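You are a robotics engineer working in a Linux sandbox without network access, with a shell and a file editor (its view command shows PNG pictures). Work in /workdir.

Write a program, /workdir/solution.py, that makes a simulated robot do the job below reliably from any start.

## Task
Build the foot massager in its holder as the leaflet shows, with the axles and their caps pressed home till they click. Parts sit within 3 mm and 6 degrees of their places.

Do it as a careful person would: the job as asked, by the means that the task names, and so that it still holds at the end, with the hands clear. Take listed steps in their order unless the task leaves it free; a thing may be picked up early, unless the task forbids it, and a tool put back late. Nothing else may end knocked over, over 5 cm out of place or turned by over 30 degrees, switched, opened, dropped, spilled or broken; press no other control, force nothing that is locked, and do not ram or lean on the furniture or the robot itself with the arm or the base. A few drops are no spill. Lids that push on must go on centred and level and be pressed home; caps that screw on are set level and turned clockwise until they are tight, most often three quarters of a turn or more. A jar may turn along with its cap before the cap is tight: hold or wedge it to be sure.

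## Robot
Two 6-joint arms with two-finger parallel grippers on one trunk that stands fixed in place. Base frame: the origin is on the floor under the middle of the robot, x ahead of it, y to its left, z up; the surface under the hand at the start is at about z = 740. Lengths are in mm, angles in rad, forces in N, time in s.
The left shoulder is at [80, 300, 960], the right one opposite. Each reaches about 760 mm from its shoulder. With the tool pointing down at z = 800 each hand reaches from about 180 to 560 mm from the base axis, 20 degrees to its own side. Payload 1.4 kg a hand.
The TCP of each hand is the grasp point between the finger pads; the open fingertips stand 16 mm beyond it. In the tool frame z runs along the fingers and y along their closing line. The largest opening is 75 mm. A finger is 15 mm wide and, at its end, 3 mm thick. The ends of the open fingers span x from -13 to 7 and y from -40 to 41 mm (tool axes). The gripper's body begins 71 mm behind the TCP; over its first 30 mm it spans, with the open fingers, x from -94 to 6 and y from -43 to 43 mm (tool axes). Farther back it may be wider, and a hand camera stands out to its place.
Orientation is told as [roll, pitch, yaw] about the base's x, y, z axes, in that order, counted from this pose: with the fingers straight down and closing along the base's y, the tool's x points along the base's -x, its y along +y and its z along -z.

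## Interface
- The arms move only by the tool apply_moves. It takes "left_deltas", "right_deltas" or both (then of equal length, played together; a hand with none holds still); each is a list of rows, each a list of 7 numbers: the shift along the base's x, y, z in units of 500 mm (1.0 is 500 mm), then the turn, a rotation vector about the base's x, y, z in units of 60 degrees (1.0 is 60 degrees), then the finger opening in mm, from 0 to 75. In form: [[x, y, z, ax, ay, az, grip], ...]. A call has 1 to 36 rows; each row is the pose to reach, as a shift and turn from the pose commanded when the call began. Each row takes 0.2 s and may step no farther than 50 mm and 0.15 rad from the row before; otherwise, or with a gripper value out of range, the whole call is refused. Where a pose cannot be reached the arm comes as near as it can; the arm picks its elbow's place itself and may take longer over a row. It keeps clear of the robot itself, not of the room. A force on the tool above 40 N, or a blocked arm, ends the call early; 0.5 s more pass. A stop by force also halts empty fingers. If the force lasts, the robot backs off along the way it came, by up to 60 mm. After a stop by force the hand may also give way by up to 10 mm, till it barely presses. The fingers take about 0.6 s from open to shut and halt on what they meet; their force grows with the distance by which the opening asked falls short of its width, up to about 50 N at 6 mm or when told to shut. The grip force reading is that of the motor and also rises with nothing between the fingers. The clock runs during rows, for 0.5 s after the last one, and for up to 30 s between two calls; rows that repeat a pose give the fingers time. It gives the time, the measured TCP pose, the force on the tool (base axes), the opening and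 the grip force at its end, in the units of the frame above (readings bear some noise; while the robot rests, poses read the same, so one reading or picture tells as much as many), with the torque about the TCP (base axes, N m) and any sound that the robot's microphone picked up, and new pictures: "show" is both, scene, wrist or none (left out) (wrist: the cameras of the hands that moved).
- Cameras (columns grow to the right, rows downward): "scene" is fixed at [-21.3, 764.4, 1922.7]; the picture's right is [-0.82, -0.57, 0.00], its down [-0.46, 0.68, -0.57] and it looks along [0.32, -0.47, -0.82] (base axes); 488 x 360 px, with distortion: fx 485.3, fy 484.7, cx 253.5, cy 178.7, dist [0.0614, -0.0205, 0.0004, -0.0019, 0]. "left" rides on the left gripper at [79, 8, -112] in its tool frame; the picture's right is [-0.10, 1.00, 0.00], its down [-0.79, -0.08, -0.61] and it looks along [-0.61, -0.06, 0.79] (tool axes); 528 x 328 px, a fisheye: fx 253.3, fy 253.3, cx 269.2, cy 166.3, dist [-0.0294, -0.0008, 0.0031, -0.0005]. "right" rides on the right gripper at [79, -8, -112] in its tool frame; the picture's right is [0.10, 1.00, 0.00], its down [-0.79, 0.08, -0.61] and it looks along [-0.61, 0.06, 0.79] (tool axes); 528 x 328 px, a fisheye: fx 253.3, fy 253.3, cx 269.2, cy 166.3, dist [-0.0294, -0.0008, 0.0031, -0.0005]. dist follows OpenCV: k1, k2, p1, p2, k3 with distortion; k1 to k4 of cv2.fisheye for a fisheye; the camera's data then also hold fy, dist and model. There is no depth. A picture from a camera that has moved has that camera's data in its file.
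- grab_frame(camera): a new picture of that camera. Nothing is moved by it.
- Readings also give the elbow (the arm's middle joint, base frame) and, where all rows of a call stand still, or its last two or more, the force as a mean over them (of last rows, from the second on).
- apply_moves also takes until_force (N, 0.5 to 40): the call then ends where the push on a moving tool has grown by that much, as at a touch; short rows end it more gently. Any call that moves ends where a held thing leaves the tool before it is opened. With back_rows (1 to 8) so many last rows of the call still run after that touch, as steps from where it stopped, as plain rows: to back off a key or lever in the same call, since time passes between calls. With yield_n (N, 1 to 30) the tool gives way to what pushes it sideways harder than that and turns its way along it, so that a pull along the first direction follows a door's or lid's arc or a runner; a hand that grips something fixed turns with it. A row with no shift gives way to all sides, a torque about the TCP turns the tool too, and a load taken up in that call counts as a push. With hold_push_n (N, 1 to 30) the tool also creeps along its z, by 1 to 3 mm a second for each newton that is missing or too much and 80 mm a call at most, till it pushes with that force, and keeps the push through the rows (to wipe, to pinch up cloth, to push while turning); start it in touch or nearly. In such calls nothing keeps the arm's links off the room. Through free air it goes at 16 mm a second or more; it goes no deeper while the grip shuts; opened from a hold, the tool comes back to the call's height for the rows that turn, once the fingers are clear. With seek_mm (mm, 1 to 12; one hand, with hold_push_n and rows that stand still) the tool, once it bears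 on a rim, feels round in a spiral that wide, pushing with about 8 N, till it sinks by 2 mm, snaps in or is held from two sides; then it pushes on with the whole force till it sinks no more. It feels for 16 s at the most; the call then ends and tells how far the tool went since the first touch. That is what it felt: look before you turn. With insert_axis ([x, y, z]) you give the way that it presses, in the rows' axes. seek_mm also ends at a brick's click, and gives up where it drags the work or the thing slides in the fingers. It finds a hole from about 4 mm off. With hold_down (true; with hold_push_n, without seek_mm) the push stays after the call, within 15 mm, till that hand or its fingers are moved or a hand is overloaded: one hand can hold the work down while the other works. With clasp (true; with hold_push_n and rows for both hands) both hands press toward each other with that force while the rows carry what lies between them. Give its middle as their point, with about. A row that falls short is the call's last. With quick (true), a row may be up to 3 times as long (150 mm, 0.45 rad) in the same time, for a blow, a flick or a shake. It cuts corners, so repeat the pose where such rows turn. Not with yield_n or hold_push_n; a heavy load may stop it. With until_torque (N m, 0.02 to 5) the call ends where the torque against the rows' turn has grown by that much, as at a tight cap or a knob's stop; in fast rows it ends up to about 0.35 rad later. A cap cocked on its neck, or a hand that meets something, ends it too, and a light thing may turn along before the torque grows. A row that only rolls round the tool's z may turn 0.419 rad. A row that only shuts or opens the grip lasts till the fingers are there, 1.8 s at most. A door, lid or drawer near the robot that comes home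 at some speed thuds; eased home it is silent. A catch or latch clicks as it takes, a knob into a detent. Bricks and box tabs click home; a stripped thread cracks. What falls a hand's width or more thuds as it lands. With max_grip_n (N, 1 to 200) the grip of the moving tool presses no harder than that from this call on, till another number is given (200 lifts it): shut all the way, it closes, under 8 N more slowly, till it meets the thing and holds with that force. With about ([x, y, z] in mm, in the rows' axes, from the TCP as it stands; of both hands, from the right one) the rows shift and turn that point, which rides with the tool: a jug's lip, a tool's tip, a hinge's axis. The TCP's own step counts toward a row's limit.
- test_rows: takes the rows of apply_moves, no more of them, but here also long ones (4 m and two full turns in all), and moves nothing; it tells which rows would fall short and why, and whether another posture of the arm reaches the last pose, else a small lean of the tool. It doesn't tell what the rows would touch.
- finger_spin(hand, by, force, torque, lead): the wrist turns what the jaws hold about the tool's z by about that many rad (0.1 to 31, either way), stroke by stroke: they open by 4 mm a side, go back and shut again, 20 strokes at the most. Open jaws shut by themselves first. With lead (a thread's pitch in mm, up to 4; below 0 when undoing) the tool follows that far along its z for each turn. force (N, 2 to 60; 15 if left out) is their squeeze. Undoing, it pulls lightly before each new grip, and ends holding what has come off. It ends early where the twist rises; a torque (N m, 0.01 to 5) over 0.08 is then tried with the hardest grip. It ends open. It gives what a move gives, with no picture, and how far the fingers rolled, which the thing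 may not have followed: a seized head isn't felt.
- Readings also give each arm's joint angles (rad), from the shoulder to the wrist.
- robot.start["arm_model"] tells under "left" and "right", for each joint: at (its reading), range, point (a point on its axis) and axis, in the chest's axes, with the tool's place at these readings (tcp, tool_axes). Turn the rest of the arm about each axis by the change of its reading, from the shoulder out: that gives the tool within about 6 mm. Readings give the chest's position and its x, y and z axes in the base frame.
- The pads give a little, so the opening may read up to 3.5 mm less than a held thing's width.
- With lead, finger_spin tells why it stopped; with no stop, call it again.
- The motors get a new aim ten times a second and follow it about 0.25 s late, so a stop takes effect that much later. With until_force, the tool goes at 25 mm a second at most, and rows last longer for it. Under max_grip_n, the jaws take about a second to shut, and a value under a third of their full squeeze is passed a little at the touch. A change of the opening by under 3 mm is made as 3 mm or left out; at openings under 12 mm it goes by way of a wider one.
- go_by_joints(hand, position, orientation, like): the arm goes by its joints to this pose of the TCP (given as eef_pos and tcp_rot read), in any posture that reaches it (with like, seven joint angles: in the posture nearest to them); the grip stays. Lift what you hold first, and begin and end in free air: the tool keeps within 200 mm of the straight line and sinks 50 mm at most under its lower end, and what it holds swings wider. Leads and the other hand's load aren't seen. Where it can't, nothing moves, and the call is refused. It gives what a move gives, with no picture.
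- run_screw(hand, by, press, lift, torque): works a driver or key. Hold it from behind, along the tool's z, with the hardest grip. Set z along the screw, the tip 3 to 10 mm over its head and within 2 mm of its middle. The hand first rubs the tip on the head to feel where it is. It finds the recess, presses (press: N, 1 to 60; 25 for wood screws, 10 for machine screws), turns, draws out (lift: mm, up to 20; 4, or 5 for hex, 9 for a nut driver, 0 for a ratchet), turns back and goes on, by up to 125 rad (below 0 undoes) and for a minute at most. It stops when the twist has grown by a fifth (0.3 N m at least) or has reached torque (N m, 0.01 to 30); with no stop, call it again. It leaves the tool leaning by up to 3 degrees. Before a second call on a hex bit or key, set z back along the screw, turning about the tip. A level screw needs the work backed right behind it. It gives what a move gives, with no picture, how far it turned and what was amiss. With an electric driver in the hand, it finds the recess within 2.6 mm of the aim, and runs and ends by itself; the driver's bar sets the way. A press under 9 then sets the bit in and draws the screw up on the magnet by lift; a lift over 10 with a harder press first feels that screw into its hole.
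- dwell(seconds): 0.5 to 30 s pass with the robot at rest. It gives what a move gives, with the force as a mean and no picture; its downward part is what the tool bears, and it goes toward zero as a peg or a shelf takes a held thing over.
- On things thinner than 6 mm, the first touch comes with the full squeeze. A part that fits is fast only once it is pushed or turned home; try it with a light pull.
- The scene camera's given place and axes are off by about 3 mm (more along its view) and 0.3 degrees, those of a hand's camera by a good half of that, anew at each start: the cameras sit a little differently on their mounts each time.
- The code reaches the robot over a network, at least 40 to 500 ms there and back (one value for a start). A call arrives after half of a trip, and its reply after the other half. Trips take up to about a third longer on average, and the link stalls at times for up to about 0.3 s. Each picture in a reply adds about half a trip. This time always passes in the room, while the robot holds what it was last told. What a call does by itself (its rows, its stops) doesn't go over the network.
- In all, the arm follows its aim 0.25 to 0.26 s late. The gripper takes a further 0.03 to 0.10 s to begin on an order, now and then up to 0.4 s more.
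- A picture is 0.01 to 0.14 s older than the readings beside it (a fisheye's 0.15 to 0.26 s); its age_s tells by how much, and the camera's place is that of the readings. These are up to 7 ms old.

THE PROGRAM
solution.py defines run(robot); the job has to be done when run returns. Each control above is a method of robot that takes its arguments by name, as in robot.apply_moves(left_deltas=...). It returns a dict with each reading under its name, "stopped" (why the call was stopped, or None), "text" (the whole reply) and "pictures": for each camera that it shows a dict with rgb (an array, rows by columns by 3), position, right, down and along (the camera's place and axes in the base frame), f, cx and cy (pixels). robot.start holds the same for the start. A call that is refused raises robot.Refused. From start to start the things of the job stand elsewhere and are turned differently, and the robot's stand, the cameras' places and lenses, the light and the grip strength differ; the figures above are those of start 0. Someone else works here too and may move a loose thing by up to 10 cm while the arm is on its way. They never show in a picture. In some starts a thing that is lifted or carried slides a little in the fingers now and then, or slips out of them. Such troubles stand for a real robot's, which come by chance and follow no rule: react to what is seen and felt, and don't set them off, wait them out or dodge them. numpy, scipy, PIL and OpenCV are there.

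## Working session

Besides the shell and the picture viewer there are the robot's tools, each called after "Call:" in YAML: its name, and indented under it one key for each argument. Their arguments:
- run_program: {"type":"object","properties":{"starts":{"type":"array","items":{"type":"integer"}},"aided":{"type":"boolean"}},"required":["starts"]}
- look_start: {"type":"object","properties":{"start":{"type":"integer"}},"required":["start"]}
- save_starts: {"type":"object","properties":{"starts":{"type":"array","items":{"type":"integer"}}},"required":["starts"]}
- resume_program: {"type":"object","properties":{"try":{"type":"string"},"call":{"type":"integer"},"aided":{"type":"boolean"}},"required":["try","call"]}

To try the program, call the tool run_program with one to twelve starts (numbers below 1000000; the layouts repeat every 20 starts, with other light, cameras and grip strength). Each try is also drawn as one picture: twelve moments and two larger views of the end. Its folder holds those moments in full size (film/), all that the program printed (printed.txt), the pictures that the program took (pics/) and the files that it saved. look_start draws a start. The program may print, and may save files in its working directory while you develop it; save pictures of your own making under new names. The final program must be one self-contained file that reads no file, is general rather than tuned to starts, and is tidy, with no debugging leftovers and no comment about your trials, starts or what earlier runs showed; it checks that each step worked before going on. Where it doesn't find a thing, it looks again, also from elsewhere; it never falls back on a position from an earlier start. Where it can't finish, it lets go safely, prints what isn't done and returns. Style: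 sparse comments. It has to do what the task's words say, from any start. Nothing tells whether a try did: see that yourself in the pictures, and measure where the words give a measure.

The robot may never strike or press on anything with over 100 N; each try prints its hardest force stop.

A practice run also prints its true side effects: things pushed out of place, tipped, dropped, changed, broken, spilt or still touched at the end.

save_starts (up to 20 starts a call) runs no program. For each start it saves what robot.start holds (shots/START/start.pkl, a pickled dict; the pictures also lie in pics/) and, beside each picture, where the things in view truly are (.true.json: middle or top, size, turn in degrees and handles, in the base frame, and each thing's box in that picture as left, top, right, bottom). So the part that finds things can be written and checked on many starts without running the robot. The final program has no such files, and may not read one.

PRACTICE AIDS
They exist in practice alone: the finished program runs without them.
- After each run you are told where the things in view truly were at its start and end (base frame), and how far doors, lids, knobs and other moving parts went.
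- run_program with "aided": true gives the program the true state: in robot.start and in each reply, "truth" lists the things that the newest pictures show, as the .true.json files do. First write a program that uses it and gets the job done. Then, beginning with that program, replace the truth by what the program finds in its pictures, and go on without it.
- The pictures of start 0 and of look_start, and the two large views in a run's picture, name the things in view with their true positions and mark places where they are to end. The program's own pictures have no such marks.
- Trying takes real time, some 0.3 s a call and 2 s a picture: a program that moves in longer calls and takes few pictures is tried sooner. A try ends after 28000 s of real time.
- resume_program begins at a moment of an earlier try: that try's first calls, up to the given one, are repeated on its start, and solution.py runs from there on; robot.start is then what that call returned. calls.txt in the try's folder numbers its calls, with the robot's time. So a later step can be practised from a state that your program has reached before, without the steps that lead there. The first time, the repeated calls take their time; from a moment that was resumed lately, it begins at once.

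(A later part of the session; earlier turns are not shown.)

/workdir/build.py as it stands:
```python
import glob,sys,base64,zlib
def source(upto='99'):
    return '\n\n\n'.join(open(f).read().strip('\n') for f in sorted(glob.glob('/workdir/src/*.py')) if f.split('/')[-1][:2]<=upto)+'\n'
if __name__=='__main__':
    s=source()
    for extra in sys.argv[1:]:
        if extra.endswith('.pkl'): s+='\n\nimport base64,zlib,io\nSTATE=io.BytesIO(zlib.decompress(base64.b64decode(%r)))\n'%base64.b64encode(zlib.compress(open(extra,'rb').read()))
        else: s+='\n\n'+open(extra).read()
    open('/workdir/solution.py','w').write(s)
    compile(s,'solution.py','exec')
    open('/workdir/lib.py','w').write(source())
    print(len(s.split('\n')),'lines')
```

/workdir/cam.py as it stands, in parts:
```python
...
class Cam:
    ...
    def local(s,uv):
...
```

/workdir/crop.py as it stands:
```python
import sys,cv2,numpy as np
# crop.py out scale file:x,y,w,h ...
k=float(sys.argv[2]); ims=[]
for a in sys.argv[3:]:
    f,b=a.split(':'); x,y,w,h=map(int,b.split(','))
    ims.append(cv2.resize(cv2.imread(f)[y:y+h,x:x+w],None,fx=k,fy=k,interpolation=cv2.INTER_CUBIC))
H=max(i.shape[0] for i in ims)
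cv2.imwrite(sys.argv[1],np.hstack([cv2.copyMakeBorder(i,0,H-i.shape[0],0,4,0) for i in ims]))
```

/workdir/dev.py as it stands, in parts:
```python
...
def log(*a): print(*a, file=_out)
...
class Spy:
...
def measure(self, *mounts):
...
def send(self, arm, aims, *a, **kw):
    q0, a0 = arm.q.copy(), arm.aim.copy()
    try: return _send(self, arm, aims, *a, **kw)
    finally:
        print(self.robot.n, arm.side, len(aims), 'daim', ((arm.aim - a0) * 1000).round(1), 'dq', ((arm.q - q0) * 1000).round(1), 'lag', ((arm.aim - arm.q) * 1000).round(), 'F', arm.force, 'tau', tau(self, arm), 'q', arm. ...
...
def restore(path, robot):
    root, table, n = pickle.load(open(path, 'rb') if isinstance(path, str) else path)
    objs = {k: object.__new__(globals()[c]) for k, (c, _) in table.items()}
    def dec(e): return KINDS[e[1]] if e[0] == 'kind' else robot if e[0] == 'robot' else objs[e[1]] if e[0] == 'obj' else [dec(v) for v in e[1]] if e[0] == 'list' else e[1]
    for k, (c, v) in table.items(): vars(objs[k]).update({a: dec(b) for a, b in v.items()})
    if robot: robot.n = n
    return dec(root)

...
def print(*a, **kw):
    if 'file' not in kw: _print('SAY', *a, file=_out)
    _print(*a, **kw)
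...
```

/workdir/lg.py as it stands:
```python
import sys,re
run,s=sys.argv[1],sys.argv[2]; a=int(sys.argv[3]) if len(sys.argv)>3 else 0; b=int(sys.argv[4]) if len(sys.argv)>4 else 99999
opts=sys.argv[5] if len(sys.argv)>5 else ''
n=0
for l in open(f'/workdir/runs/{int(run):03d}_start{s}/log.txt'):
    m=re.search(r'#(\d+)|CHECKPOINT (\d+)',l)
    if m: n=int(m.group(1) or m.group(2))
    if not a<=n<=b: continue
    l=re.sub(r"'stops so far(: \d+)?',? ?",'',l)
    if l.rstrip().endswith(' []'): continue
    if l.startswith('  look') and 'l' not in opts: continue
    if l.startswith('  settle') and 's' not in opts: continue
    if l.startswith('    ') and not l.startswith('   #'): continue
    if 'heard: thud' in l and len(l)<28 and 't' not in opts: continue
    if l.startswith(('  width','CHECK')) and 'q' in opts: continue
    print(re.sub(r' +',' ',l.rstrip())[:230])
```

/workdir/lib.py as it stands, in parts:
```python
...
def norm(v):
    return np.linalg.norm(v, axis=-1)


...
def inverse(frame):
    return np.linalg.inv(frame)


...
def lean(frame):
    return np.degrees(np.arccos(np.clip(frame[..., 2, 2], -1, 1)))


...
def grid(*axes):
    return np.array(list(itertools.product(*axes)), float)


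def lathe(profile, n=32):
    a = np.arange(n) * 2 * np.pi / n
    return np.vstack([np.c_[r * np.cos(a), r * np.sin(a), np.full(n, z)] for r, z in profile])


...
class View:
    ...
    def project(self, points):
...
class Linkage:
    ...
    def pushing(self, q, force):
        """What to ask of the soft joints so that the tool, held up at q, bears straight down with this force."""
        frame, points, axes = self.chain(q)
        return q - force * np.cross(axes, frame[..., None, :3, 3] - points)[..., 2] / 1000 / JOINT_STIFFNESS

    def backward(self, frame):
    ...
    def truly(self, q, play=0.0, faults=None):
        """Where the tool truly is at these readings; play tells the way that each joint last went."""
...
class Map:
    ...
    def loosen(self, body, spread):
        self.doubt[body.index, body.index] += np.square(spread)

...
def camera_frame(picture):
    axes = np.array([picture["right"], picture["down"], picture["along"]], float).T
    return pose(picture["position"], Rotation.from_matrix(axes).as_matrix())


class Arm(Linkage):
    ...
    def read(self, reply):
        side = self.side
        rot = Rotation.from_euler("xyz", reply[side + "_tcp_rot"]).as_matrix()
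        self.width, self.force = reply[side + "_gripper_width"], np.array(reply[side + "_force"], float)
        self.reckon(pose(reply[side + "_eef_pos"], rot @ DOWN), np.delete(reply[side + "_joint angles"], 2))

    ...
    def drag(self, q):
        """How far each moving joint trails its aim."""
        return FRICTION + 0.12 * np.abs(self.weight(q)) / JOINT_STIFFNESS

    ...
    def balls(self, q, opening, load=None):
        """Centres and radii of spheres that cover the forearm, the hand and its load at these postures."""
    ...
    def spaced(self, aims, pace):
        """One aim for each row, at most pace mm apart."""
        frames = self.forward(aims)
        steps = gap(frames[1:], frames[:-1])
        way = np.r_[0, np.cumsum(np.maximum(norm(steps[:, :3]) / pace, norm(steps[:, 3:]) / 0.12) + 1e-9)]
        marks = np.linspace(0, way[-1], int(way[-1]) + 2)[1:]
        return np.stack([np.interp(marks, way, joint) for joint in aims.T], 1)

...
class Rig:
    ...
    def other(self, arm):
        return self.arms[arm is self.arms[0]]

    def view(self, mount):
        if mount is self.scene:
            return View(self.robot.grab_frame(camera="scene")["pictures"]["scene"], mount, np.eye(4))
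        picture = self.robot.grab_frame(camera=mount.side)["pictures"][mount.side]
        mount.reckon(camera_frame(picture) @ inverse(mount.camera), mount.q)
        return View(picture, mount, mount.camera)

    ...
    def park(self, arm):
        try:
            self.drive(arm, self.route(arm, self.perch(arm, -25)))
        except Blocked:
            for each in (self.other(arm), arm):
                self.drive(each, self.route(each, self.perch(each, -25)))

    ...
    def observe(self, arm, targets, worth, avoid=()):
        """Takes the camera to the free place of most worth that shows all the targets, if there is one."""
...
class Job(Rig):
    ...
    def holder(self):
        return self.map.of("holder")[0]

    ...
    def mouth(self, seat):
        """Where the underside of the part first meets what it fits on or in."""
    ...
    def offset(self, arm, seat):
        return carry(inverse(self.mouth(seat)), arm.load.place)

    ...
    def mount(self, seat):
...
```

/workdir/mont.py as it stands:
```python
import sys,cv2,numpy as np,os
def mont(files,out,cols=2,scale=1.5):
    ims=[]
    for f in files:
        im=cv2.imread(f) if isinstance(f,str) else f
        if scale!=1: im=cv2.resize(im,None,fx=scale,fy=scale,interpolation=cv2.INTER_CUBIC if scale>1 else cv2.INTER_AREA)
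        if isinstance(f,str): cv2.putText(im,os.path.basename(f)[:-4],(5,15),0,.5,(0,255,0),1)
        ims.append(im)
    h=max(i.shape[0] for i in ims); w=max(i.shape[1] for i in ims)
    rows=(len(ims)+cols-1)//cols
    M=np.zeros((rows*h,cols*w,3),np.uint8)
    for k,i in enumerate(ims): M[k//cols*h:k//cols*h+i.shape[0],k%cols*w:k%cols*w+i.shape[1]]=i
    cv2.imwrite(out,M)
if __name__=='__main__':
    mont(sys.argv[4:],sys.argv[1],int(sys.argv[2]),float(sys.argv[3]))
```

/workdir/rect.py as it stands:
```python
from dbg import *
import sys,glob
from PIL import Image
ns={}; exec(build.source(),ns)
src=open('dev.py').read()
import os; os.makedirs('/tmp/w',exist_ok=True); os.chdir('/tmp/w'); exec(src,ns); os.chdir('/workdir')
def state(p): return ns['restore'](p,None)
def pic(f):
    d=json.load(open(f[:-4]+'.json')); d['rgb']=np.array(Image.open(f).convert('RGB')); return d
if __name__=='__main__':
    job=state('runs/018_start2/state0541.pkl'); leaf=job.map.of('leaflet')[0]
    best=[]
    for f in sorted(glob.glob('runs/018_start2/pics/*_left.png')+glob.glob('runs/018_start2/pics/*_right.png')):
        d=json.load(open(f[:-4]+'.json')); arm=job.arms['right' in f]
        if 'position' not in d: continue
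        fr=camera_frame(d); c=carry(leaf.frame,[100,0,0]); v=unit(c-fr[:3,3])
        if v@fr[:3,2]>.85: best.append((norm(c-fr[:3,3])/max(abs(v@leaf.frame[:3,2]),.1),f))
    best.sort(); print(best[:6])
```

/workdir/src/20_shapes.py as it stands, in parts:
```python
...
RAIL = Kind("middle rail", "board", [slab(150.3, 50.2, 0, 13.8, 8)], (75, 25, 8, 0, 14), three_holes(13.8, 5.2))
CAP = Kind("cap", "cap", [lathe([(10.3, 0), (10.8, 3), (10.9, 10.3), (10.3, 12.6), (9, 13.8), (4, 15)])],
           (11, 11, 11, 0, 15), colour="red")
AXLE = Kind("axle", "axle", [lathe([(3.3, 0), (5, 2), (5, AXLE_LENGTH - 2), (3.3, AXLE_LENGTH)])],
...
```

View /workdir/runs/022_start2/film.png

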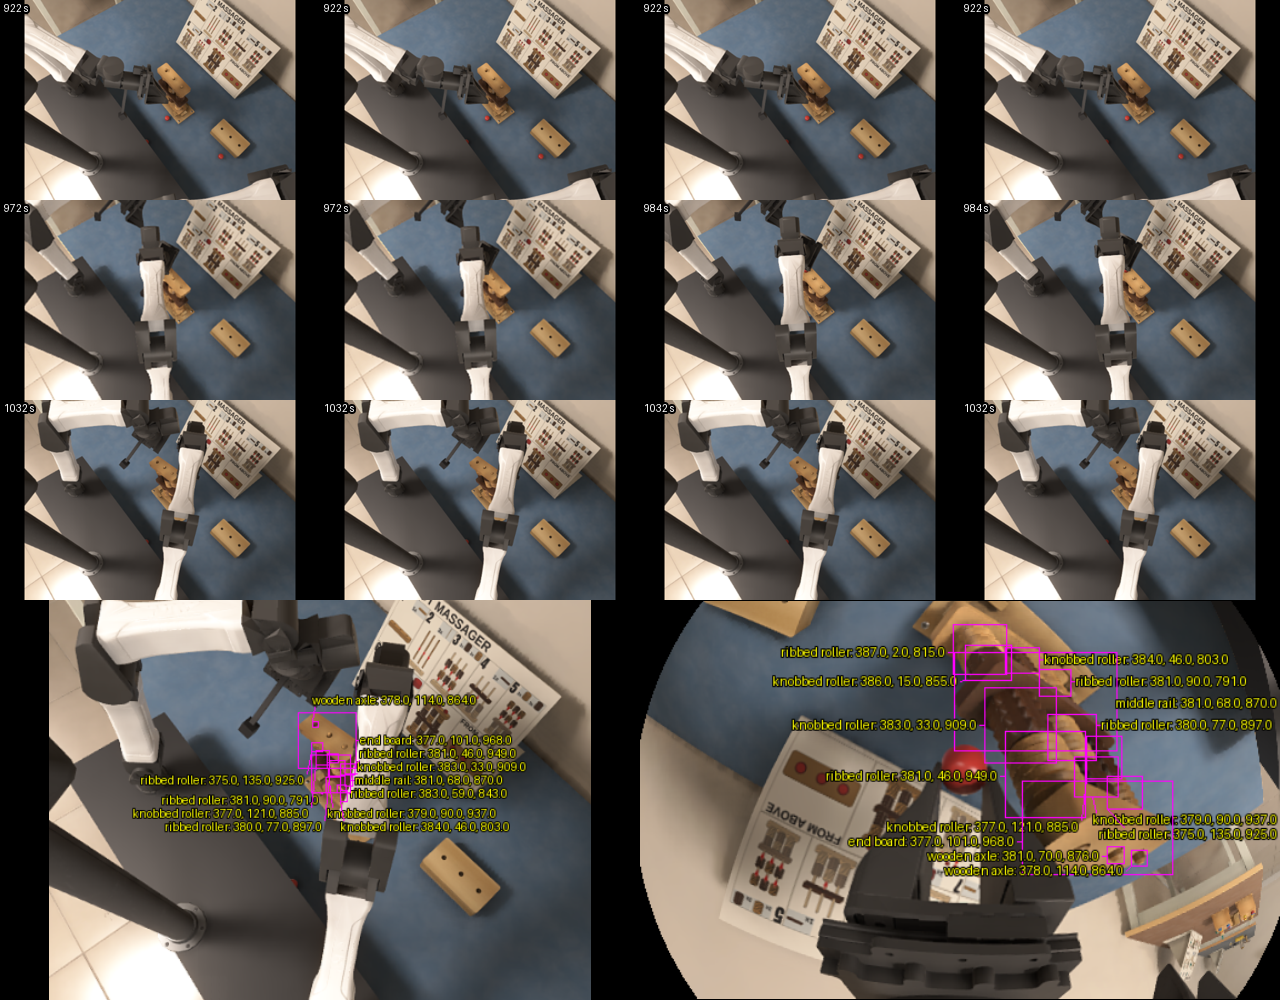

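```bash
cd /workdir && python3 -c "
import cv2
a=cv2.imread('start0/pics/000_scene.png'); print(a.shape); cv2.imwrite('v/a.png',cv2.resize(a,None,fx=2.5,fy=2.5,interpolation=cv2.INTER_CUBIC))"; ls start0/pics; python3 - <<'E'
import json
d=json.load(open('/workdir/shots/2/pics/000_right.true.json')); print(str(d)[:1500])
E
```

```text
(360, 488, 3)
000_left.json
000_left.png
000_right.json
000_right.png
000_scene.json
000_scene.png
{'time_s': 0.0, 'things': [{'name': 'ribbed roller', 'centre': [277.0, 190.0, 761.0], 'size': [38.0, 36.0, 42.0], 'yaw': 111.0, 'tilt': 0, 'foot_top_z': [740.0, 782.0], 'box': [515, 114, 534, 138]}, {'name': 'knobbed roller', 'centre': [214.0, -158.0, 761.0], 'size': [38.0, 36.0, 42.0], 'yaw': -95.0, 'tilt': 0, 'foot_top_z': [740.0, 782.0], 'box': [422, 37, 457, 72]}, {'name': 'ribbed roller', 'centre': [509.0, -26.0, 761.0], 'size': [38.0, 36.0, 42.0], 'yaw': -156.0, 'tilt': 0, 'foot_top_z': [740.0, 782.0], 'box': [423, 186, 444, 211]}, {'name': 'knobbed roller', 'centre': [317.0, -273.0, 761.0], 'size': [38.0, 36.0, 42.0], 'yaw': -161.0, 'tilt': 0, 'foot_top_z': [740.0, 782.0], 'box': [349, 82, 380, 114]}, {'name': 'ribbed roller', 'centre': [323.0, 265.0, 761.0], 'size': [38.0, 36.0, 42.0], 'yaw': -100.0, 'tilt': 0, 'foot_top_z': [740.0, 782.0], 'box': [520, 136, 536, 157]}, {'name': 'knobbed roller', 'centre': [291.0, -122.0, 761.0], 'size': [38.0, 36.0, 42.0], 'yaw': -23.0, 'tilt': 0, 'foot_top_z': [740.0, 782.0], 'box': [428, 86, 457, 116]}, {'name': 'middle rail', 'centre': [242.0, -3.0, 747.0], 'size': [150.0, 50.0, 14.0], 'yaw': -91.0, 'tilt': 0, 'foot_top_z': [740.0, 754.0], 'box': [452, 62, 512, 113]}, {'name': 'knobbed roller', 'centre': [393.0, -406.0, 761.0], 'size': [38.0, 36.0, 42.0], 'yaw': -62.0, 'tilt': 0, 'foot_top_z': [740.0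, 782.0], 'box': [260, 117, 284, 146]}, {'name': 'ribbed roller', 'centre': [498.0, 39.0, 761.0], 'size': [38.0, 36.0, 42.0], 'yaw': 
```

View /workdir/v/a.png

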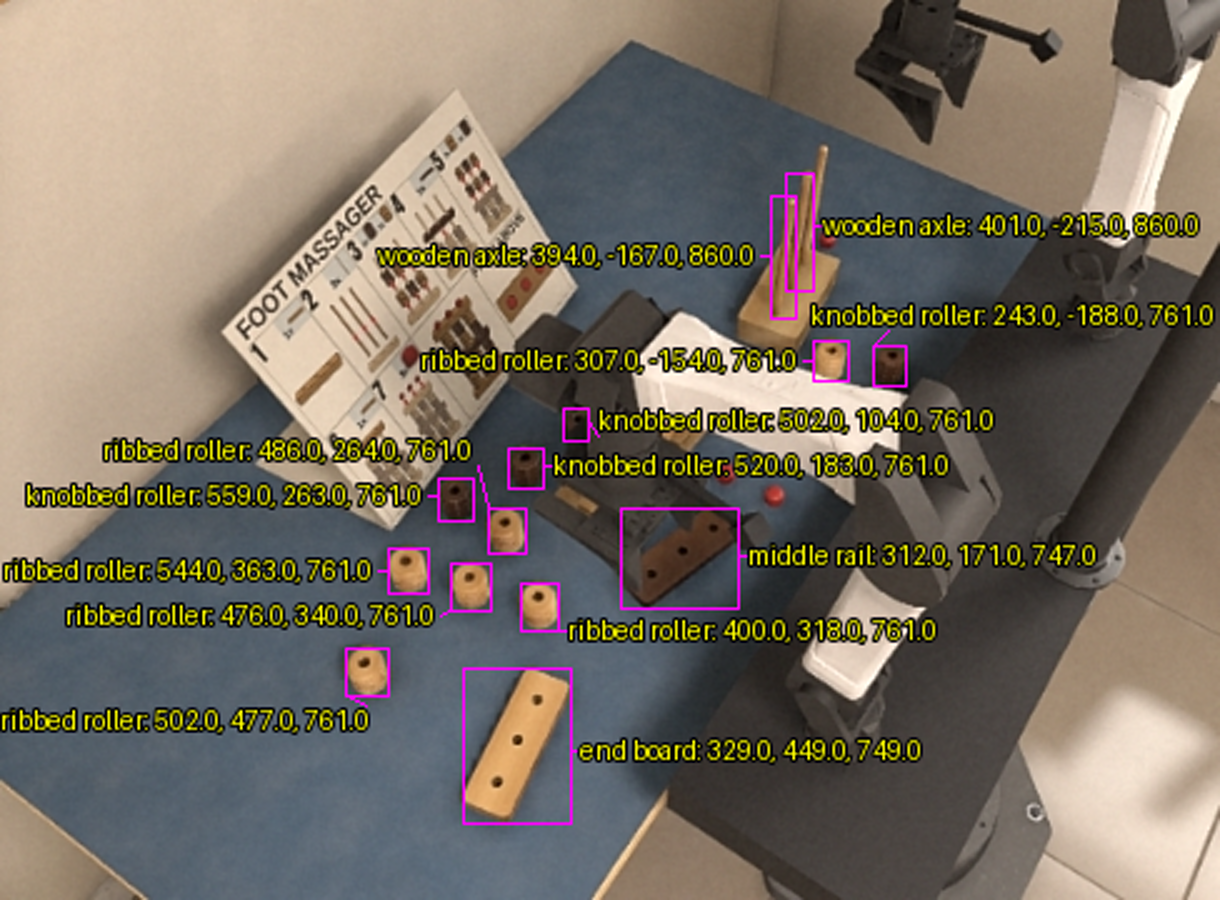

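```bash
cd /workdir && cat > exp8.py <<'E'
MODE = ['press']
def side(job, other, seat):
    top = job.mouth(seat)[:3, 3]
    def worth(eyes): return -np.abs(norm(eyes - top) - 130) / 50 - np.abs(eyes[:, 2] - top[2]) / 10 - np.abs(eyes[:, 1] - top[1]) / 60
    ok = job.observe(other, top + grid((0,), (-50, 10), (0,)), worth)
    job.map.loosen(seat.part, [1, 1, 4, .0, .0, 0])
    job.measure(other); job.measure(other)
    log('SIDE #%d' % job.robot.n, ok, (other.frame @ other.camera)[:3, 3] - top, 'cap', seat.part.place - job.mouth(seat)[:3, 3], seat.part.support)
def dip(job, arm, seat, rate):
    out = []
    aim = arm.q.copy(); aim[1] += arm.drag(arm.q)[1]; z0 = job.offset(arm, seat)[2]
    for depth in (0, 2, 4, 6, 8, 10, 12, 14, 16, 18) if MODE[0] == 'press' else (0, 2, 4):
        a = aim.copy(); a[1] -= (z0 + depth) / rate[2]
        job.send(arm, arm.spaced(np.array([arm.aim, a]), 2))
        out.append('%d:%.1f/%.0f%s' % (depth, job.offset(arm, seat)[2], arm.force[2], job.robot.last.get('heard', '')))
    log('D', ' '.join(out), job.offset(arm, seat), lean(arm.load.frame))
def press(job, arm, seat):
    job.sounds = ''
    if MODE[0] != 'press': return True
    start = arm.q.copy(); out = []
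    job.measure(*job.arms); log('  seen #%d' % job.robot.n, job.offset(arm, seat))
    for force in (5, 7, 9, 11, 13, 16, 20):
        job.send(arm, arm.spaced(np.array([arm.aim, arm.pushing(start, force)]), 10), rest=1)
        out.append('%d:%.1f/%.0f%s' % (force, job.offset(arm, seat)[2], arm.force[2], job.robot.last.get('heard', '')))
        job.view(arm); job.view(job.other(arm))
        if job.clicked: break
    job.send(arm, arm.spaced(np.array([arm.aim, (arm.q + start) / 2]), 15))
    log('P #%d' % job.robot.n, ' '.join(out), job.offset(arm, seat), lean(arm.load.frame))
    job.measure(arm)
    log('  then', job.offset(arm, seat), lean(arm.load.frame))
    return True
Job.press = press
Job.dip = dip
def run(robot):
    import traceback
    job = restore(STATE, Spy(robot))
    try:
        for seat, mode in zip(job.steps[-1][::-1], ('press', 'drop')):
            MODE[0] = mode
            job.mount(seat)
            job.park(job.arms[1])
            side(job, job.arms[0], seat)
    except Exception as e:
        log(traceback.format_exc()); print('FAILED', e)
E
python3 build.py dev.py runs/018_start2/state0110.pkl exp8.py
```

```text
1744 lines
```

Call:
resume_program:
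  try: "018_start2"
  call: 110

```text
start 2: the program ran to its end; ended at 331 s after 105 calls; force stops 0; side effects: none; picture: runs/023_start2/film.png
truly, at the start (base frame, mm): ribbed roller middle [277.0, 190.0, 761.0], turned 111.0 degrees; knobbed roller middle [214.0, -158.0, 761.0], turned -95.0 degrees; ribbed roller middle [509.0, -26.0, 761.0], turned -156.0 degrees; knobbed roller middle [317.0, -273.0, 761.0], turned -161.0 degrees; ribbed roller middle [323.0, 265.0, 761.0], turned -100.0 degrees; knobbed roller middle [291.0, -122.0, 761.0], turned -23.0 degrees; middle rail middle [242.0, -3.0, 747.0], turned -91.0 degrees; knobbed roller middle [393.0, -406.0, 761.0], turned -62.0 degrees; ribbed roller middle [498.0, 39.0, 761.0], turned -167.0 degrees; knobbed roller middle [480.0, -89.0, 761.0], turned -10.0 degrees; ribbed roller middle [278.0, -350.0, 761.0], turned -133.0 degrees; knobbed roller middle [353.0, 404.0, 761.0], turned 93.0 degrees; ribbed roller middle [355.0, 207.0, 761.0], turned -2.0 degrees; end board middle [230.0, 378.0, 749.0], turned -90.0 degrees; wooden axle middle [462.0, -192.0, 860.0], turned -85.0 degrees; wooden axle middle [466.0, -240.0, 860.0], turned -85.0 degrees
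truly, at the end (base frame, mm): ribbed roller middle [277.0, 190.0, 761.0], turned 111.0 degrees; knobbed roller middle [214.0, -158.0, 761.0], turned -95.0 degrees; ribbed roller middle [509.0, -26.0, 761.0], turned -156.0 degrees; knobbed roller middle [317.0, -273.0, 761.0], turned -161.0 degrees; knobbed roller middle [291.0, -122.0, 761.0], turned -23.0 degrees; middle rail middle [242.0, -3.0, 747.0], turned -91.0 degrees; knobbed roller middle [393.0, -406.0, 761.0], turned -62.0 degrees; ribbed roller middle [498.0, 39.0, 761.0], turned -167.0 degrees; knobbed roller middle [480.0, -89.0, 761.0], turned -10.0 degrees; ribbed roller middle [278.0, -350.0, 761.0], turned -133.0 degrees; knobbed roller middle [353.0, 404.0, 761.0], turned 93.0 degrees; wooden axle middle [380.0, 95.0, 862.0], turned -89.0 degrees; wooden axle middle [380.0, 49.0, 862.0], turned 55.0 degrees; wooden axle middle [380.0, 2.0, 862.0], turned 39.0 degrees; axle cap middle [169.0, -34.0, 748.0], turned 143.0 degrees; axle cap middle [380.0, 49.0, 974.0], turned 70.0 degrees
```

```bash
cd /workdir && python3 lg.py 23 2 0 9999 q | cut -c1-260; ls runs/023_start2/*.jpg | tr '\n' ' '
```

```text
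PLAN #111 the cap at 200 mm over hole 3 right [ 386. -272. 740.] [ 0.45 -0.22 -0.87]
D 0:-0.8/-1 2:-1.2/2 4:-4.6/-1 6:-5.0/2 8:-7.5/2 10:-7.5/1 12:-7.6/2 14:-7.7/0 16:-7.8/2 18:-8.0/1 [-0.04 -0.32 -8.02] 1.2871001982737107
 seen #157 [ 0.46 0.08 -7.21]
 #170 ['heard: snap']
P #173 5:-6.3/6 7:-6.9/4 9:-7.9/4 11:-8.1/10 13:-9.8/11snap [ 0.49 0.56 -8.22] 1.2783471916798939
 then [ 0.16 0.43 -8.36] 1.3422118798871128
SIDE #181 True [-114.78 -8.64 -1.43] cap [ 0.15 0.32 -8.86] 0.8536585365853658
PLAN #182 the cap at 200 mm over hole 2 left [310. 0. 740.] [ 0.34 -0.04 -0.94]
D 0:0.8/2 2:-5.2/-0 4:-5.4/1 [ 0.29 -0.62 -5.37] 0.766643945588534
SIDE #215 True [-120.13 -12.45 -1.18] cap [ 0.88 -1.16 -7.61] 0.8
runs/023_start2/o111_scene.jpg runs/023_start2/o113_right.jpg runs/023_start2/o115_right.jpg runs/023_start2/o117_right.jpg runs/023_start2/o124_left.jpg runs/023_start2/o124_right.jpg runs/023_start2/o128_left.jpg runs/023_start2/o128_right.jpg runs/023_start2/o139_left.jpg runs/023_start2/o139_right.jpg runs/023_start2/o144_left.jpg runs/023_start2/o144_right.jpg runs/023_start2/o157_left.jpg runs/023_start2/o157_right.jpg runs/023_start2/o174_right.jpg runs/023_start2/o180_left.jpg runs/023_start2/o181_left.jpg runs/023_start2/o182_scene.jpg runs/023_start2/o184_left.jpg runs/023_start2/o186_left.jpg runs/023_start2/o189_left.jpg runs/023_start2/o195_left.jpg runs/023_start2/o195_right.jpg runs/023_start2/o199_left.jpg runs/023_start2/o199_right.jpg runs/023_start2/o205_left.jpg runs/023_start2/o205_right.jpg runs/023_start2/o214_left.jpg runs/023_start2/o215_left.jpg 
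```

```bash
cd /workdir && cp runs/023_start2/o215_left.jpg /tmp/x.jpg; python3 crop.py v/a.png 2.2 runs/023_start2/o215_left.jpg:250,60,600,330; ls runs/023_start2/pics | tail -4
```

```text
250_left.json
250_left.png
251_left.json
251_left.png
```

View /workdir/v/a.png

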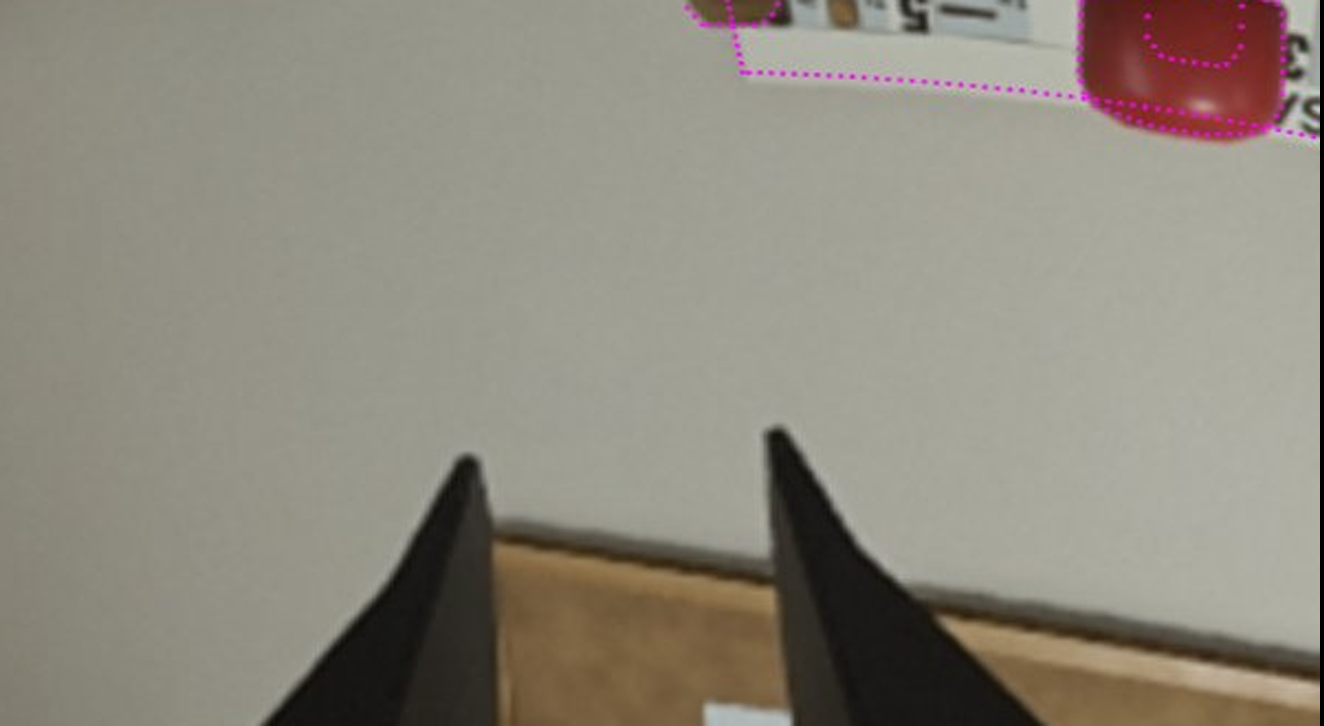

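```bash
cd /workdir && python3 crop.py v/a.png 6 runs/023_start2/pics/251_left.png:250,0,220,90
```

```text
(no output)
```

View /workdir/v/a.png

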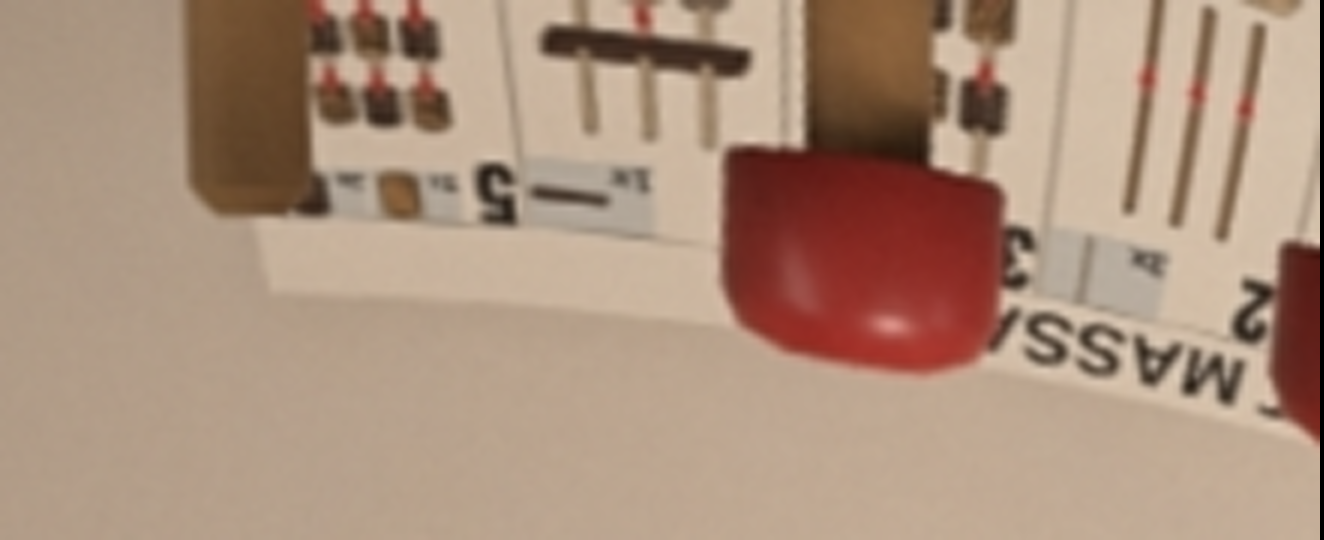

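```bash
cd /workdir && cat > an12.py <<'E'
from rect import *
job=state('runs/022_start2/state0583.pkl')
for st in job.steps:
    print([ (s.part.local[:3,3]-s.local[:3,3]).round(1).tolist() for s in st if s.part])
print(job.holder.frame)
import re
for f in ('019_start2/pics/630_left','019_start2/pics/635_left','019_start2/pics/661_left','019_start2/pics/631_right','019_start2/pics/663_right'):
    d=pic('runs/'+f+'.png'); arm=job.arms['right' in f]; q=arm.backward(camera_frame(d)@inverse(arm.camera))
    v=ns['View'](d,arm,arm.camera); v.frame=arm.truly(q)@arm.camera
    p=np.array([380,95,970.]); print(f,v.project(p).round(),(v.eye-p).round())
E
python3 an12.py
```

```text
[[0.2, 0.3, -0.6], [-0.6, 0.8, -0.4], [-0.2, 0.6, -0.6]]
[[-0.3, 0.3, 0.4], [0.0, -0.0, -1.1], [-0.2, 0.1, -0.5]]
[[0.2, 0.3, -0.2], [-0.0, 0.2, -0.2], [0.5, 0.4, -0.2]]
[[0.2, 1.1, -0.2]]
[[-0.7, 0.1, -0.2], [-0.0, 0.6, -0.4], [0.7, 0.2, 0.0]]
[[-0.0, 0.3, -0.2], [0.3, 0.5, 0.3], [0.6, 0.8, -0.1]]
[[0.2, 1.2, -0.2]]
[[0.0, 0.0, 0.0]]
[[ -0.    -1.     0.   380.97]
 [  1.    -0.     0.    52.1 ]
 [ -0.     0.     1.   740.18]
 [  0.     0.     0.     1.  ]]
019_start2/pics/630_left [146.  66.] [-99. 265. 119.]
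019_start2/pics/635_left [146.  66.] [-99. 265. 119.]
019_start2/pics/661_left [146.  67.] [-99. 265. 118.]
019_start2/pics/631_right [272.  78.] [-125.  -46.  105.]
019_start2/pics/663_right [278.  70.] [-125.  -47.  116.]
```

```bash
cd /workdir && python3 crop.py v/a.png 8 runs/019_start2/pics/630_left.png:115,40,65,55 runs/019_start2/pics/663_right.png:205,35,120,80
```

```text
(no output)
```

View /workdir/v/a.png

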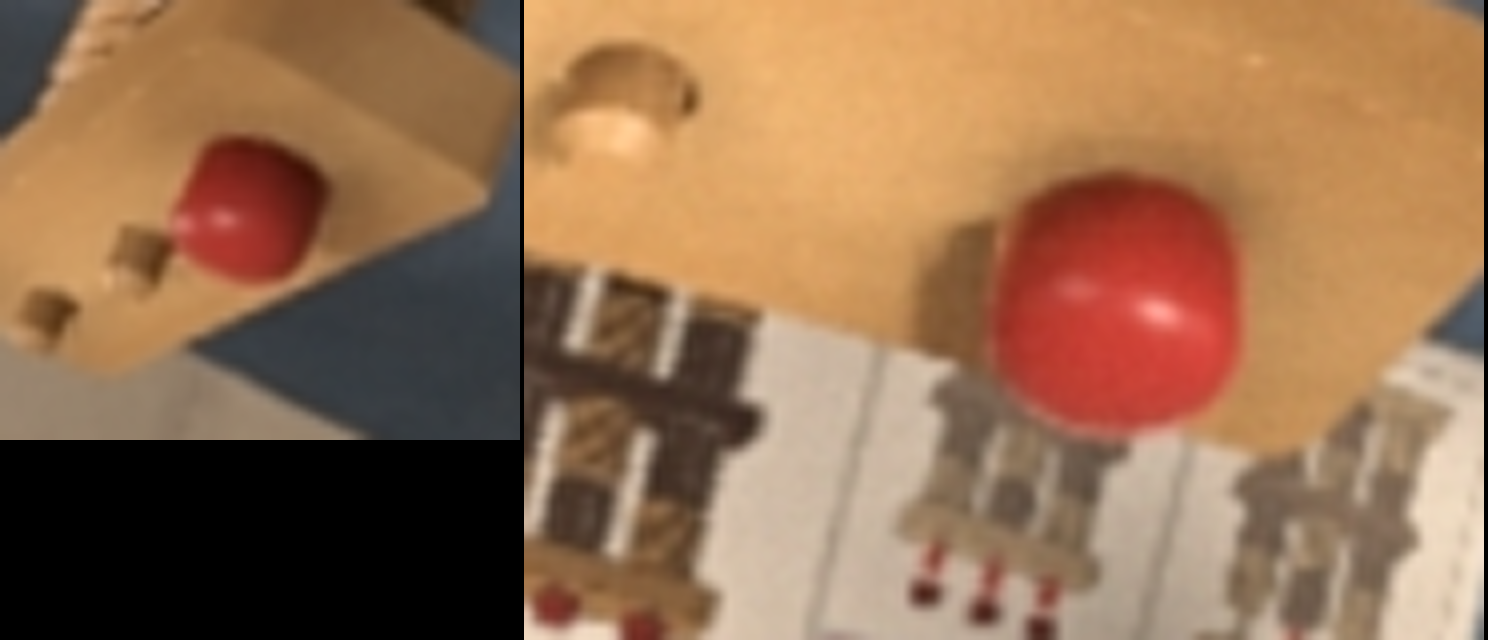

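```bash
cd /workdir && ls runs/020_start2/film; tail -28 runs/020_start2/calls.txt | cut -c1-160; python3 lg.py 18 2 541 620 lq | cut -c1-200 | head -60
```

```text
00_922s.png
01_922s.png
02_922s.png
03_922s.png
04_922s.png
05_922s.png
06_972s.png
07_972s.png
08_972s.png
09_972s.png
10_999s.png
11_999s.png
562 957.6 s apply_moves
563 959.2 s apply_moves
564 961.7 s apply_moves
565 962.9 s apply_moves
566 964.1 s apply_moves
567 965.3 s apply_moves
568 966.5 s apply_moves
569 967.7 s apply_moves
570 968.9 s apply_moves
571 970.3 s apply_moves
572 971.8 s apply_moves
573 973.1 s apply_moves
574 974.8 s apply_moves
575 977.0 s apply_moves
576 979.2 s apply_moves
577 980.6 s apply_moves
578 982.0 s apply_moves
579 983.2 s apply_moves
580 984.4 s apply_moves
581 986.2 s apply_moves
582 987.9 s apply_moves
583 989.5 s apply_moves
584 991.1 s apply_moves
585 992.7 s apply_moves
586 994.7 s apply_moves
587 996.4 s apply_moves
588 997.8 s apply_moves
589 999.4 s apply_moves
 look #541 left moved [ 1. -0.6 0.3] 0.15deg sup 80704049809900350810 0.3s
 seated [ 0.1 0.7 -0.4] [ 0.1 -0.3 57. ] 0.86 0.0
 look #542 scene moved [ 0.1 -0. 0. ] 0.01deg sup 99590000000800008000400 0.3s
PLAN #542 the cap at 200 mm over hole 3 right [ 386. -272. 740.] [ 0.23 0.6 -0.77]
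 look #544 right moved [ 2. -1.6 1.4] 0.65deg sup 09090000000900009000190 0.3s
 look #546 right moved [-0.7 -0.3 0.2] 0.18deg sup 07090000000500006000090 0.2s
 look #550 right moved [-1.1 -0.3 -0.2] 0.18deg sup 08090000000800007000090 load [ 9.2 -1.4 17.3] [-36.4 -0.5 -43.9] 0.72 0.2s
 look #557 right moved [0.3 1. 0.5] 0.28deg sup 90900007000090340 load [ 9. -1.4 16.7] [-33.3 -0.1 -46.2] 0.90 0.5s
 look #557 left moved [0.5 0.2 0.4] 0.07deg sup 909000070000000900340 0.5s
 look #561 right moved [-0.1 -0.5 0.1] 0.10deg sup 90900008004000980740 load [ 8.9 -1.4 16.6] [-32.8 0. -46.6] 0.90 0.5s
 look #561 left moved [0.3 0. 0.5] 0.04deg sup 909000080040000980740 0.5s
 dipped #564 [ 0.3 -0.1 -7.6] F [-1.2 -1.7 -0.2]
 pressed #574 False [ -1. -0.1 -11.5] 1.1 F [0.6 0.6 3.3]
 look #579 right moved [-0.3 1.2 0.6] 0.22deg sup 9090000800400580540 load [ 8.8 -1.5 16.7] [-33. 0.2 -46.4] 0.56 0.4s
 look #579 left moved [0.3 0.1 0.4] 0.06deg sup 909000080040000580540 0.5s
 look #586 right moved [ 0.4 -0.1 0.4] 0.07deg sup 90900009003000680640 load [ 8.7 -1.5 16.6] [-33.2 0.3 -46.3] 0.69 0.4s
 look #586 left moved [0.2 0.1 0.4] 0.07deg sup 909000090030000680640 0.5s
 dipped #588 [ 0.1 0.2 -6.1] F [-2.6 -1.9 -0.1]
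 pressed #598 False [ 0. 1.3 -11.2] 2.1 F [1. 1.2 3.8]
 look #603 right moved [0.2 1. 0.1] 0.16deg sup 90900009003000590640 load [ 8.7 -1.5 16.6] [-33.2 0.3 -46.3] 0.52 0.5s
 look #603 left moved [0.2 0.1 0.4] 0.08deg sup 909000090030000590640 0.5s
 look #614 right moved [-0.4 0.8 0.6] 0.17deg sup 90900009003000790740 load [ 8.7 -1.5 16.6] [-33.4 0.3 -46.2] 0.70 0.5s
 look #614 left moved [0.2 0.2 0.3] 0.06deg sup 909000090030000790740 0.5s
 look #620 right moved [-0.3 0.8 0.1] 0.14deg sup 90900009004000690940 load [ 8.7 -1.5 16.6] [-33.4 0.3 -46.2] 0.63 0.5s
 look #620 left moved [0.2 0.2 0.3] 0.05deg sup 909000090040000690940 0.5s
```

View /workdir/runs/020_start2/film.png

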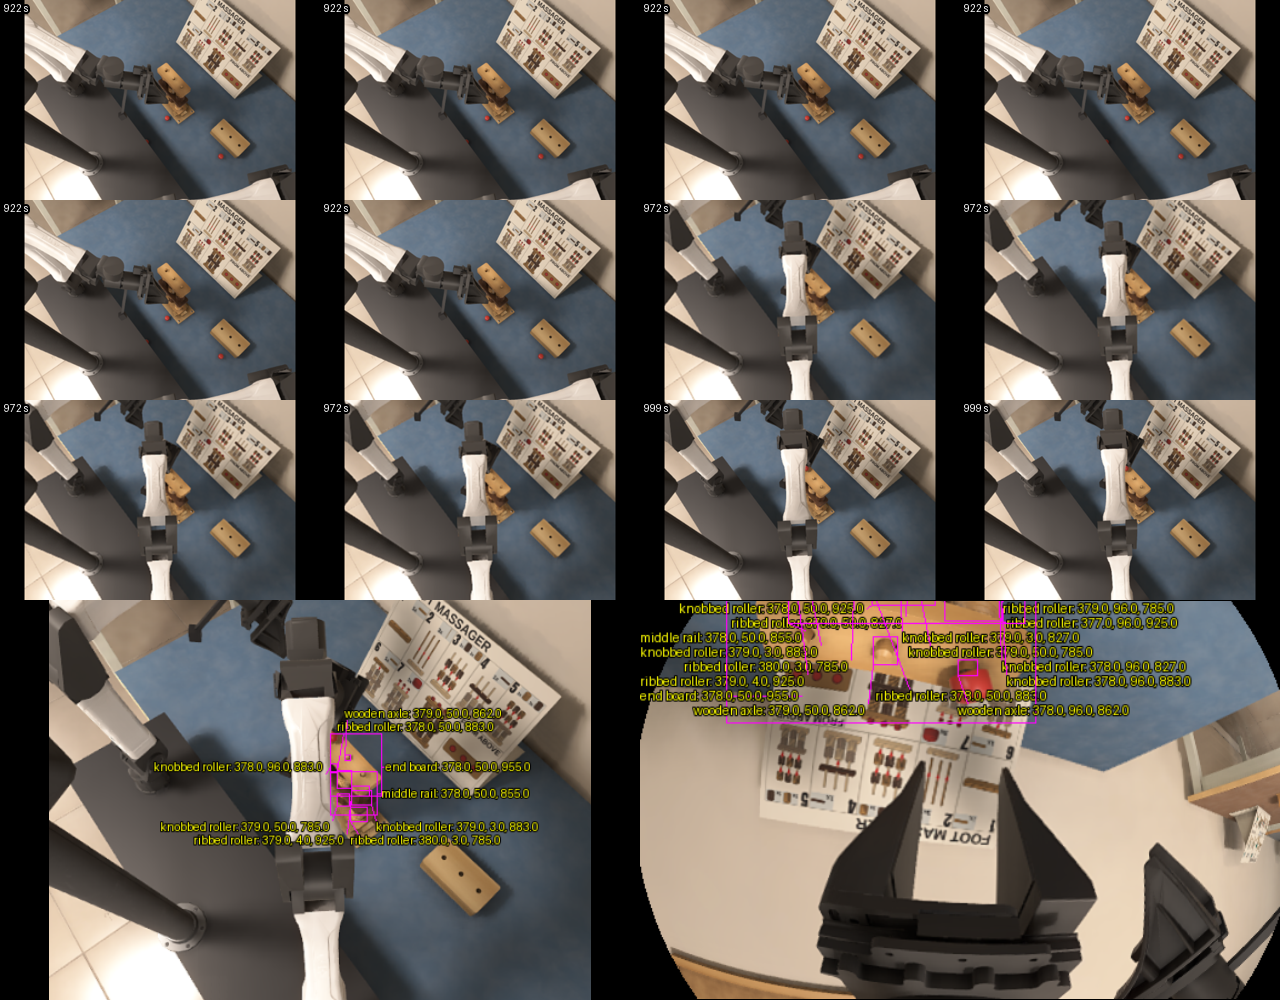

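```bash
cd /workdir && python3 - <<'E'
p='src/20_shapes.py'; s=open(p).read()
s=s.replace('''[lathe([(10.3, 0), (10.8, 3), (10.9, 10.3), (10.3, 12.6), (9, 13.8), (4, 15)])],
           (11, 11, 11, 0, 15), colour="red")''','''[lathe([(10.5, 0), (10.9, 0.6), (10.9, 10), (10.3, 12.3), (8.8, 14), (5, 15.8)])],
           (11, 11, 11, 0, 16), colour="red")''')
open(p,'w').write(s)
E
cat > exp8.py <<'E'
def watch(job, arm, target, postures):
    other = job.other(arm)
    def worth(eyes): return -np.abs(norm(target - eyes) - 120) / 50 - np.abs(eyes[:, 2] - (target[2] - 7)) / 4
    for k in range(3):
        if job.observe(other, target + grid((0,), (0,), (-15, 5)), worth, [arm.balls(q, 50) for q in postures]): break
    log('eye', (other.frame @ other.camera)[:3, 3] - target)
    return [arm, other]
def dip(job, arm, seat, rate):
    out = []
    aim = arm.q.copy(); aim[1] += arm.drag(arm.q)[1]; z0 = job.offset(arm, seat)[2]
    for depth in (2, 6, 9, 12, 16):
        a = aim.copy(); a[1] -= (z0 + depth) / rate[2]
        job.send(arm, arm.spaced(np.array([arm.aim, a]), 2))
        out.append('%d:%.1f/%.0f%s' % (depth, job.offset(arm, seat)[2], arm.force[2], job.robot.last.get('heard', '')))
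        job.view(job.other(arm))
    log('D', ' '.join(out), job.offset(arm, seat), lean(arm.load.frame))
def press(job, arm, seat):
    job.sounds = ''
    start = arm.q.copy(); out = []
    for force in (8, 14, 20, 28):
        job.send(arm, arm.spaced(np.array([arm.aim, arm.pushing(start, force)]), 10), rest=1)
        out.append('%d:%.1f/%.0f%s' % (force, job.offset(arm, seat)[2], arm.force[2], job.robot.last.get('heard', '')))
        job.view(job.other(arm))
        if job.clicked: break
    job.send(arm, arm.spaced(np.array([arm.aim, (arm.q + start) / 2]), 15))
    log('P #%d' % job.robot.n, ' '.join(out), job.offset(arm, seat), lean(arm.load.frame))
    return True
Job.press = press
Job.dip = dip
Job.watch = watch
def run(robot):
    import traceback
    job = restore(STATE, Spy(robot))
    try:
        job.mount(job.steps[-1][-1])
        job.view(job.arms[0])
    except Exception as e:
        log(traceback.format_exc()); print('FAILED', e)
E
python3 build.py dev.py runs/018_start2/state0541.pkl exp8.py
```

```text
1738 lines
```

Call:
resume_program:
  try: "018_start2"
  call: 541

```text
start 2: the program ran to its end; ended at 973 s after 39 calls; force stops 0; side effects: none; picture: runs/024_start2/film.png
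truly, at the start (base frame, mm): ribbed roller middle [277.0, 190.0, 761.0], turned 111.0 degrees; knobbed roller middle [214.0, -158.0, 761.0], turned -95.0 degrees; ribbed roller middle [509.0, -26.0, 761.0], turned -156.0 degrees; knobbed roller middle [317.0, -273.0, 761.0], turned -161.0 degrees; ribbed roller middle [323.0, 265.0, 761.0], turned -100.0 degrees; knobbed roller middle [291.0, -122.0, 761.0], turned -23.0 degrees; middle rail middle [242.0, -3.0, 747.0], turned -91.0 degrees; knobbed roller middle [393.0, -406.0, 761.0], turned -62.0 degrees; ribbed roller middle [498.0, 39.0, 761.0], turned -167.0 degrees; knobbed roller middle [480.0, -89.0, 761.0], turned -10.0 degrees; ribbed roller middle [278.0, -350.0, 761.0], turned -133.0 degrees; knobbed roller middle [353.0, 404.0, 761.0], turned 93.0 degrees; ribbed roller middle [355.0, 207.0, 761.0], turned -2.0 degrees; end board middle [230.0, 378.0, 749.0], turned -90.0 degrees; wooden axle middle [462.0, -192.0, 860.0], turned -85.0 degrees; wooden axle middle [466.0, -240.0, 860.0], turned -85.0 degrees
truly, at the end (base frame, mm): ribbed roller middle [379.0, 96.0, 785.0], turned 123.0 degrees; knobbed roller middle [379.0, 50.0, 925.0], turned 0.0 degrees; ribbed roller middle [379.0, 50.0, 827.0], turned -90.0 degrees; knobbed roller middle [379.0, 4.0, 827.0], turned -160.0 degrees; ribbed roller middle [379.0, 96.0, 925.0], turned -86.0 degrees; knobbed roller middle [379.0, 50.0, 785.0], turned -11.0 degrees; middle rail middle [378.0, 50.0, 855.0], turned -90.0 degrees; knobbed roller middle [379.0, 3.0, 883.0], turned -8.0 degrees; ribbed roller middle [380.0, 3.0, 785.0], turned -160.0 degrees; knobbed roller middle [379.0, 96.0, 827.0], turned 50.0 degrees; ribbed roller middle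 [379.0, 4.0, 925.0], turned 11.0 degrees; knobbed roller middle [379.0, 96.0, 883.0], turned 87.0 degrees; ribbed roller middle [379.0, 50.0, 883.0], turned 11.0 degrees; end board middle [379.0, 50.0, 955.0], turned -90.0 degrees; wooden axle middle [379.0, 50.0, 862.0], turned 55.0 degrees; wooden axle middle [379.0, 4.0, 862.0], turned 38.0 degrees
```

```bash
cd /workdir && python3 lg.py 24 2 0 9999 q | cut -c1-260; ls runs/024_start2/pics/*left.png | tr '\n' ' '; python3 mont.py v/a.png 2 1 $(ls runs/024_start2/o*_left.jpg | tail -1)
```

```text
PLAN #542 the cap at 200 mm over hole 3 right [ 386. -272. 740.] [ 0.23 0.6 -0.77]
eye [-75.49 210.05 -11.26]
D 2:-1.7/0 6:-7.0/0 9:-7.4/1 12:-8.0/2 16:-8.3/2 [ 0.53 -1.04 -8.34] 0.6323671370100316
 #575 ['heard: snap']
P #577 8:-8.7/6 14:-12.0/13snap [-0.49 -2.12 -8.94] 0.6466132605431516
runs/024_start2/pics/597_left.png runs/024_start2/pics/612_left.png runs/024_start2/pics/616_left.png runs/024_start2/pics/620_left.png runs/024_start2/pics/622_left.png runs/024_start2/pics/624_left.png runs/024_start2/pics/626_left.png runs/024_start2/pics/628_left.png runs/024_start2/pics/630_left.png runs/024_start2/pics/632_left.png runs/024_start2/pics/637_left.png 
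```

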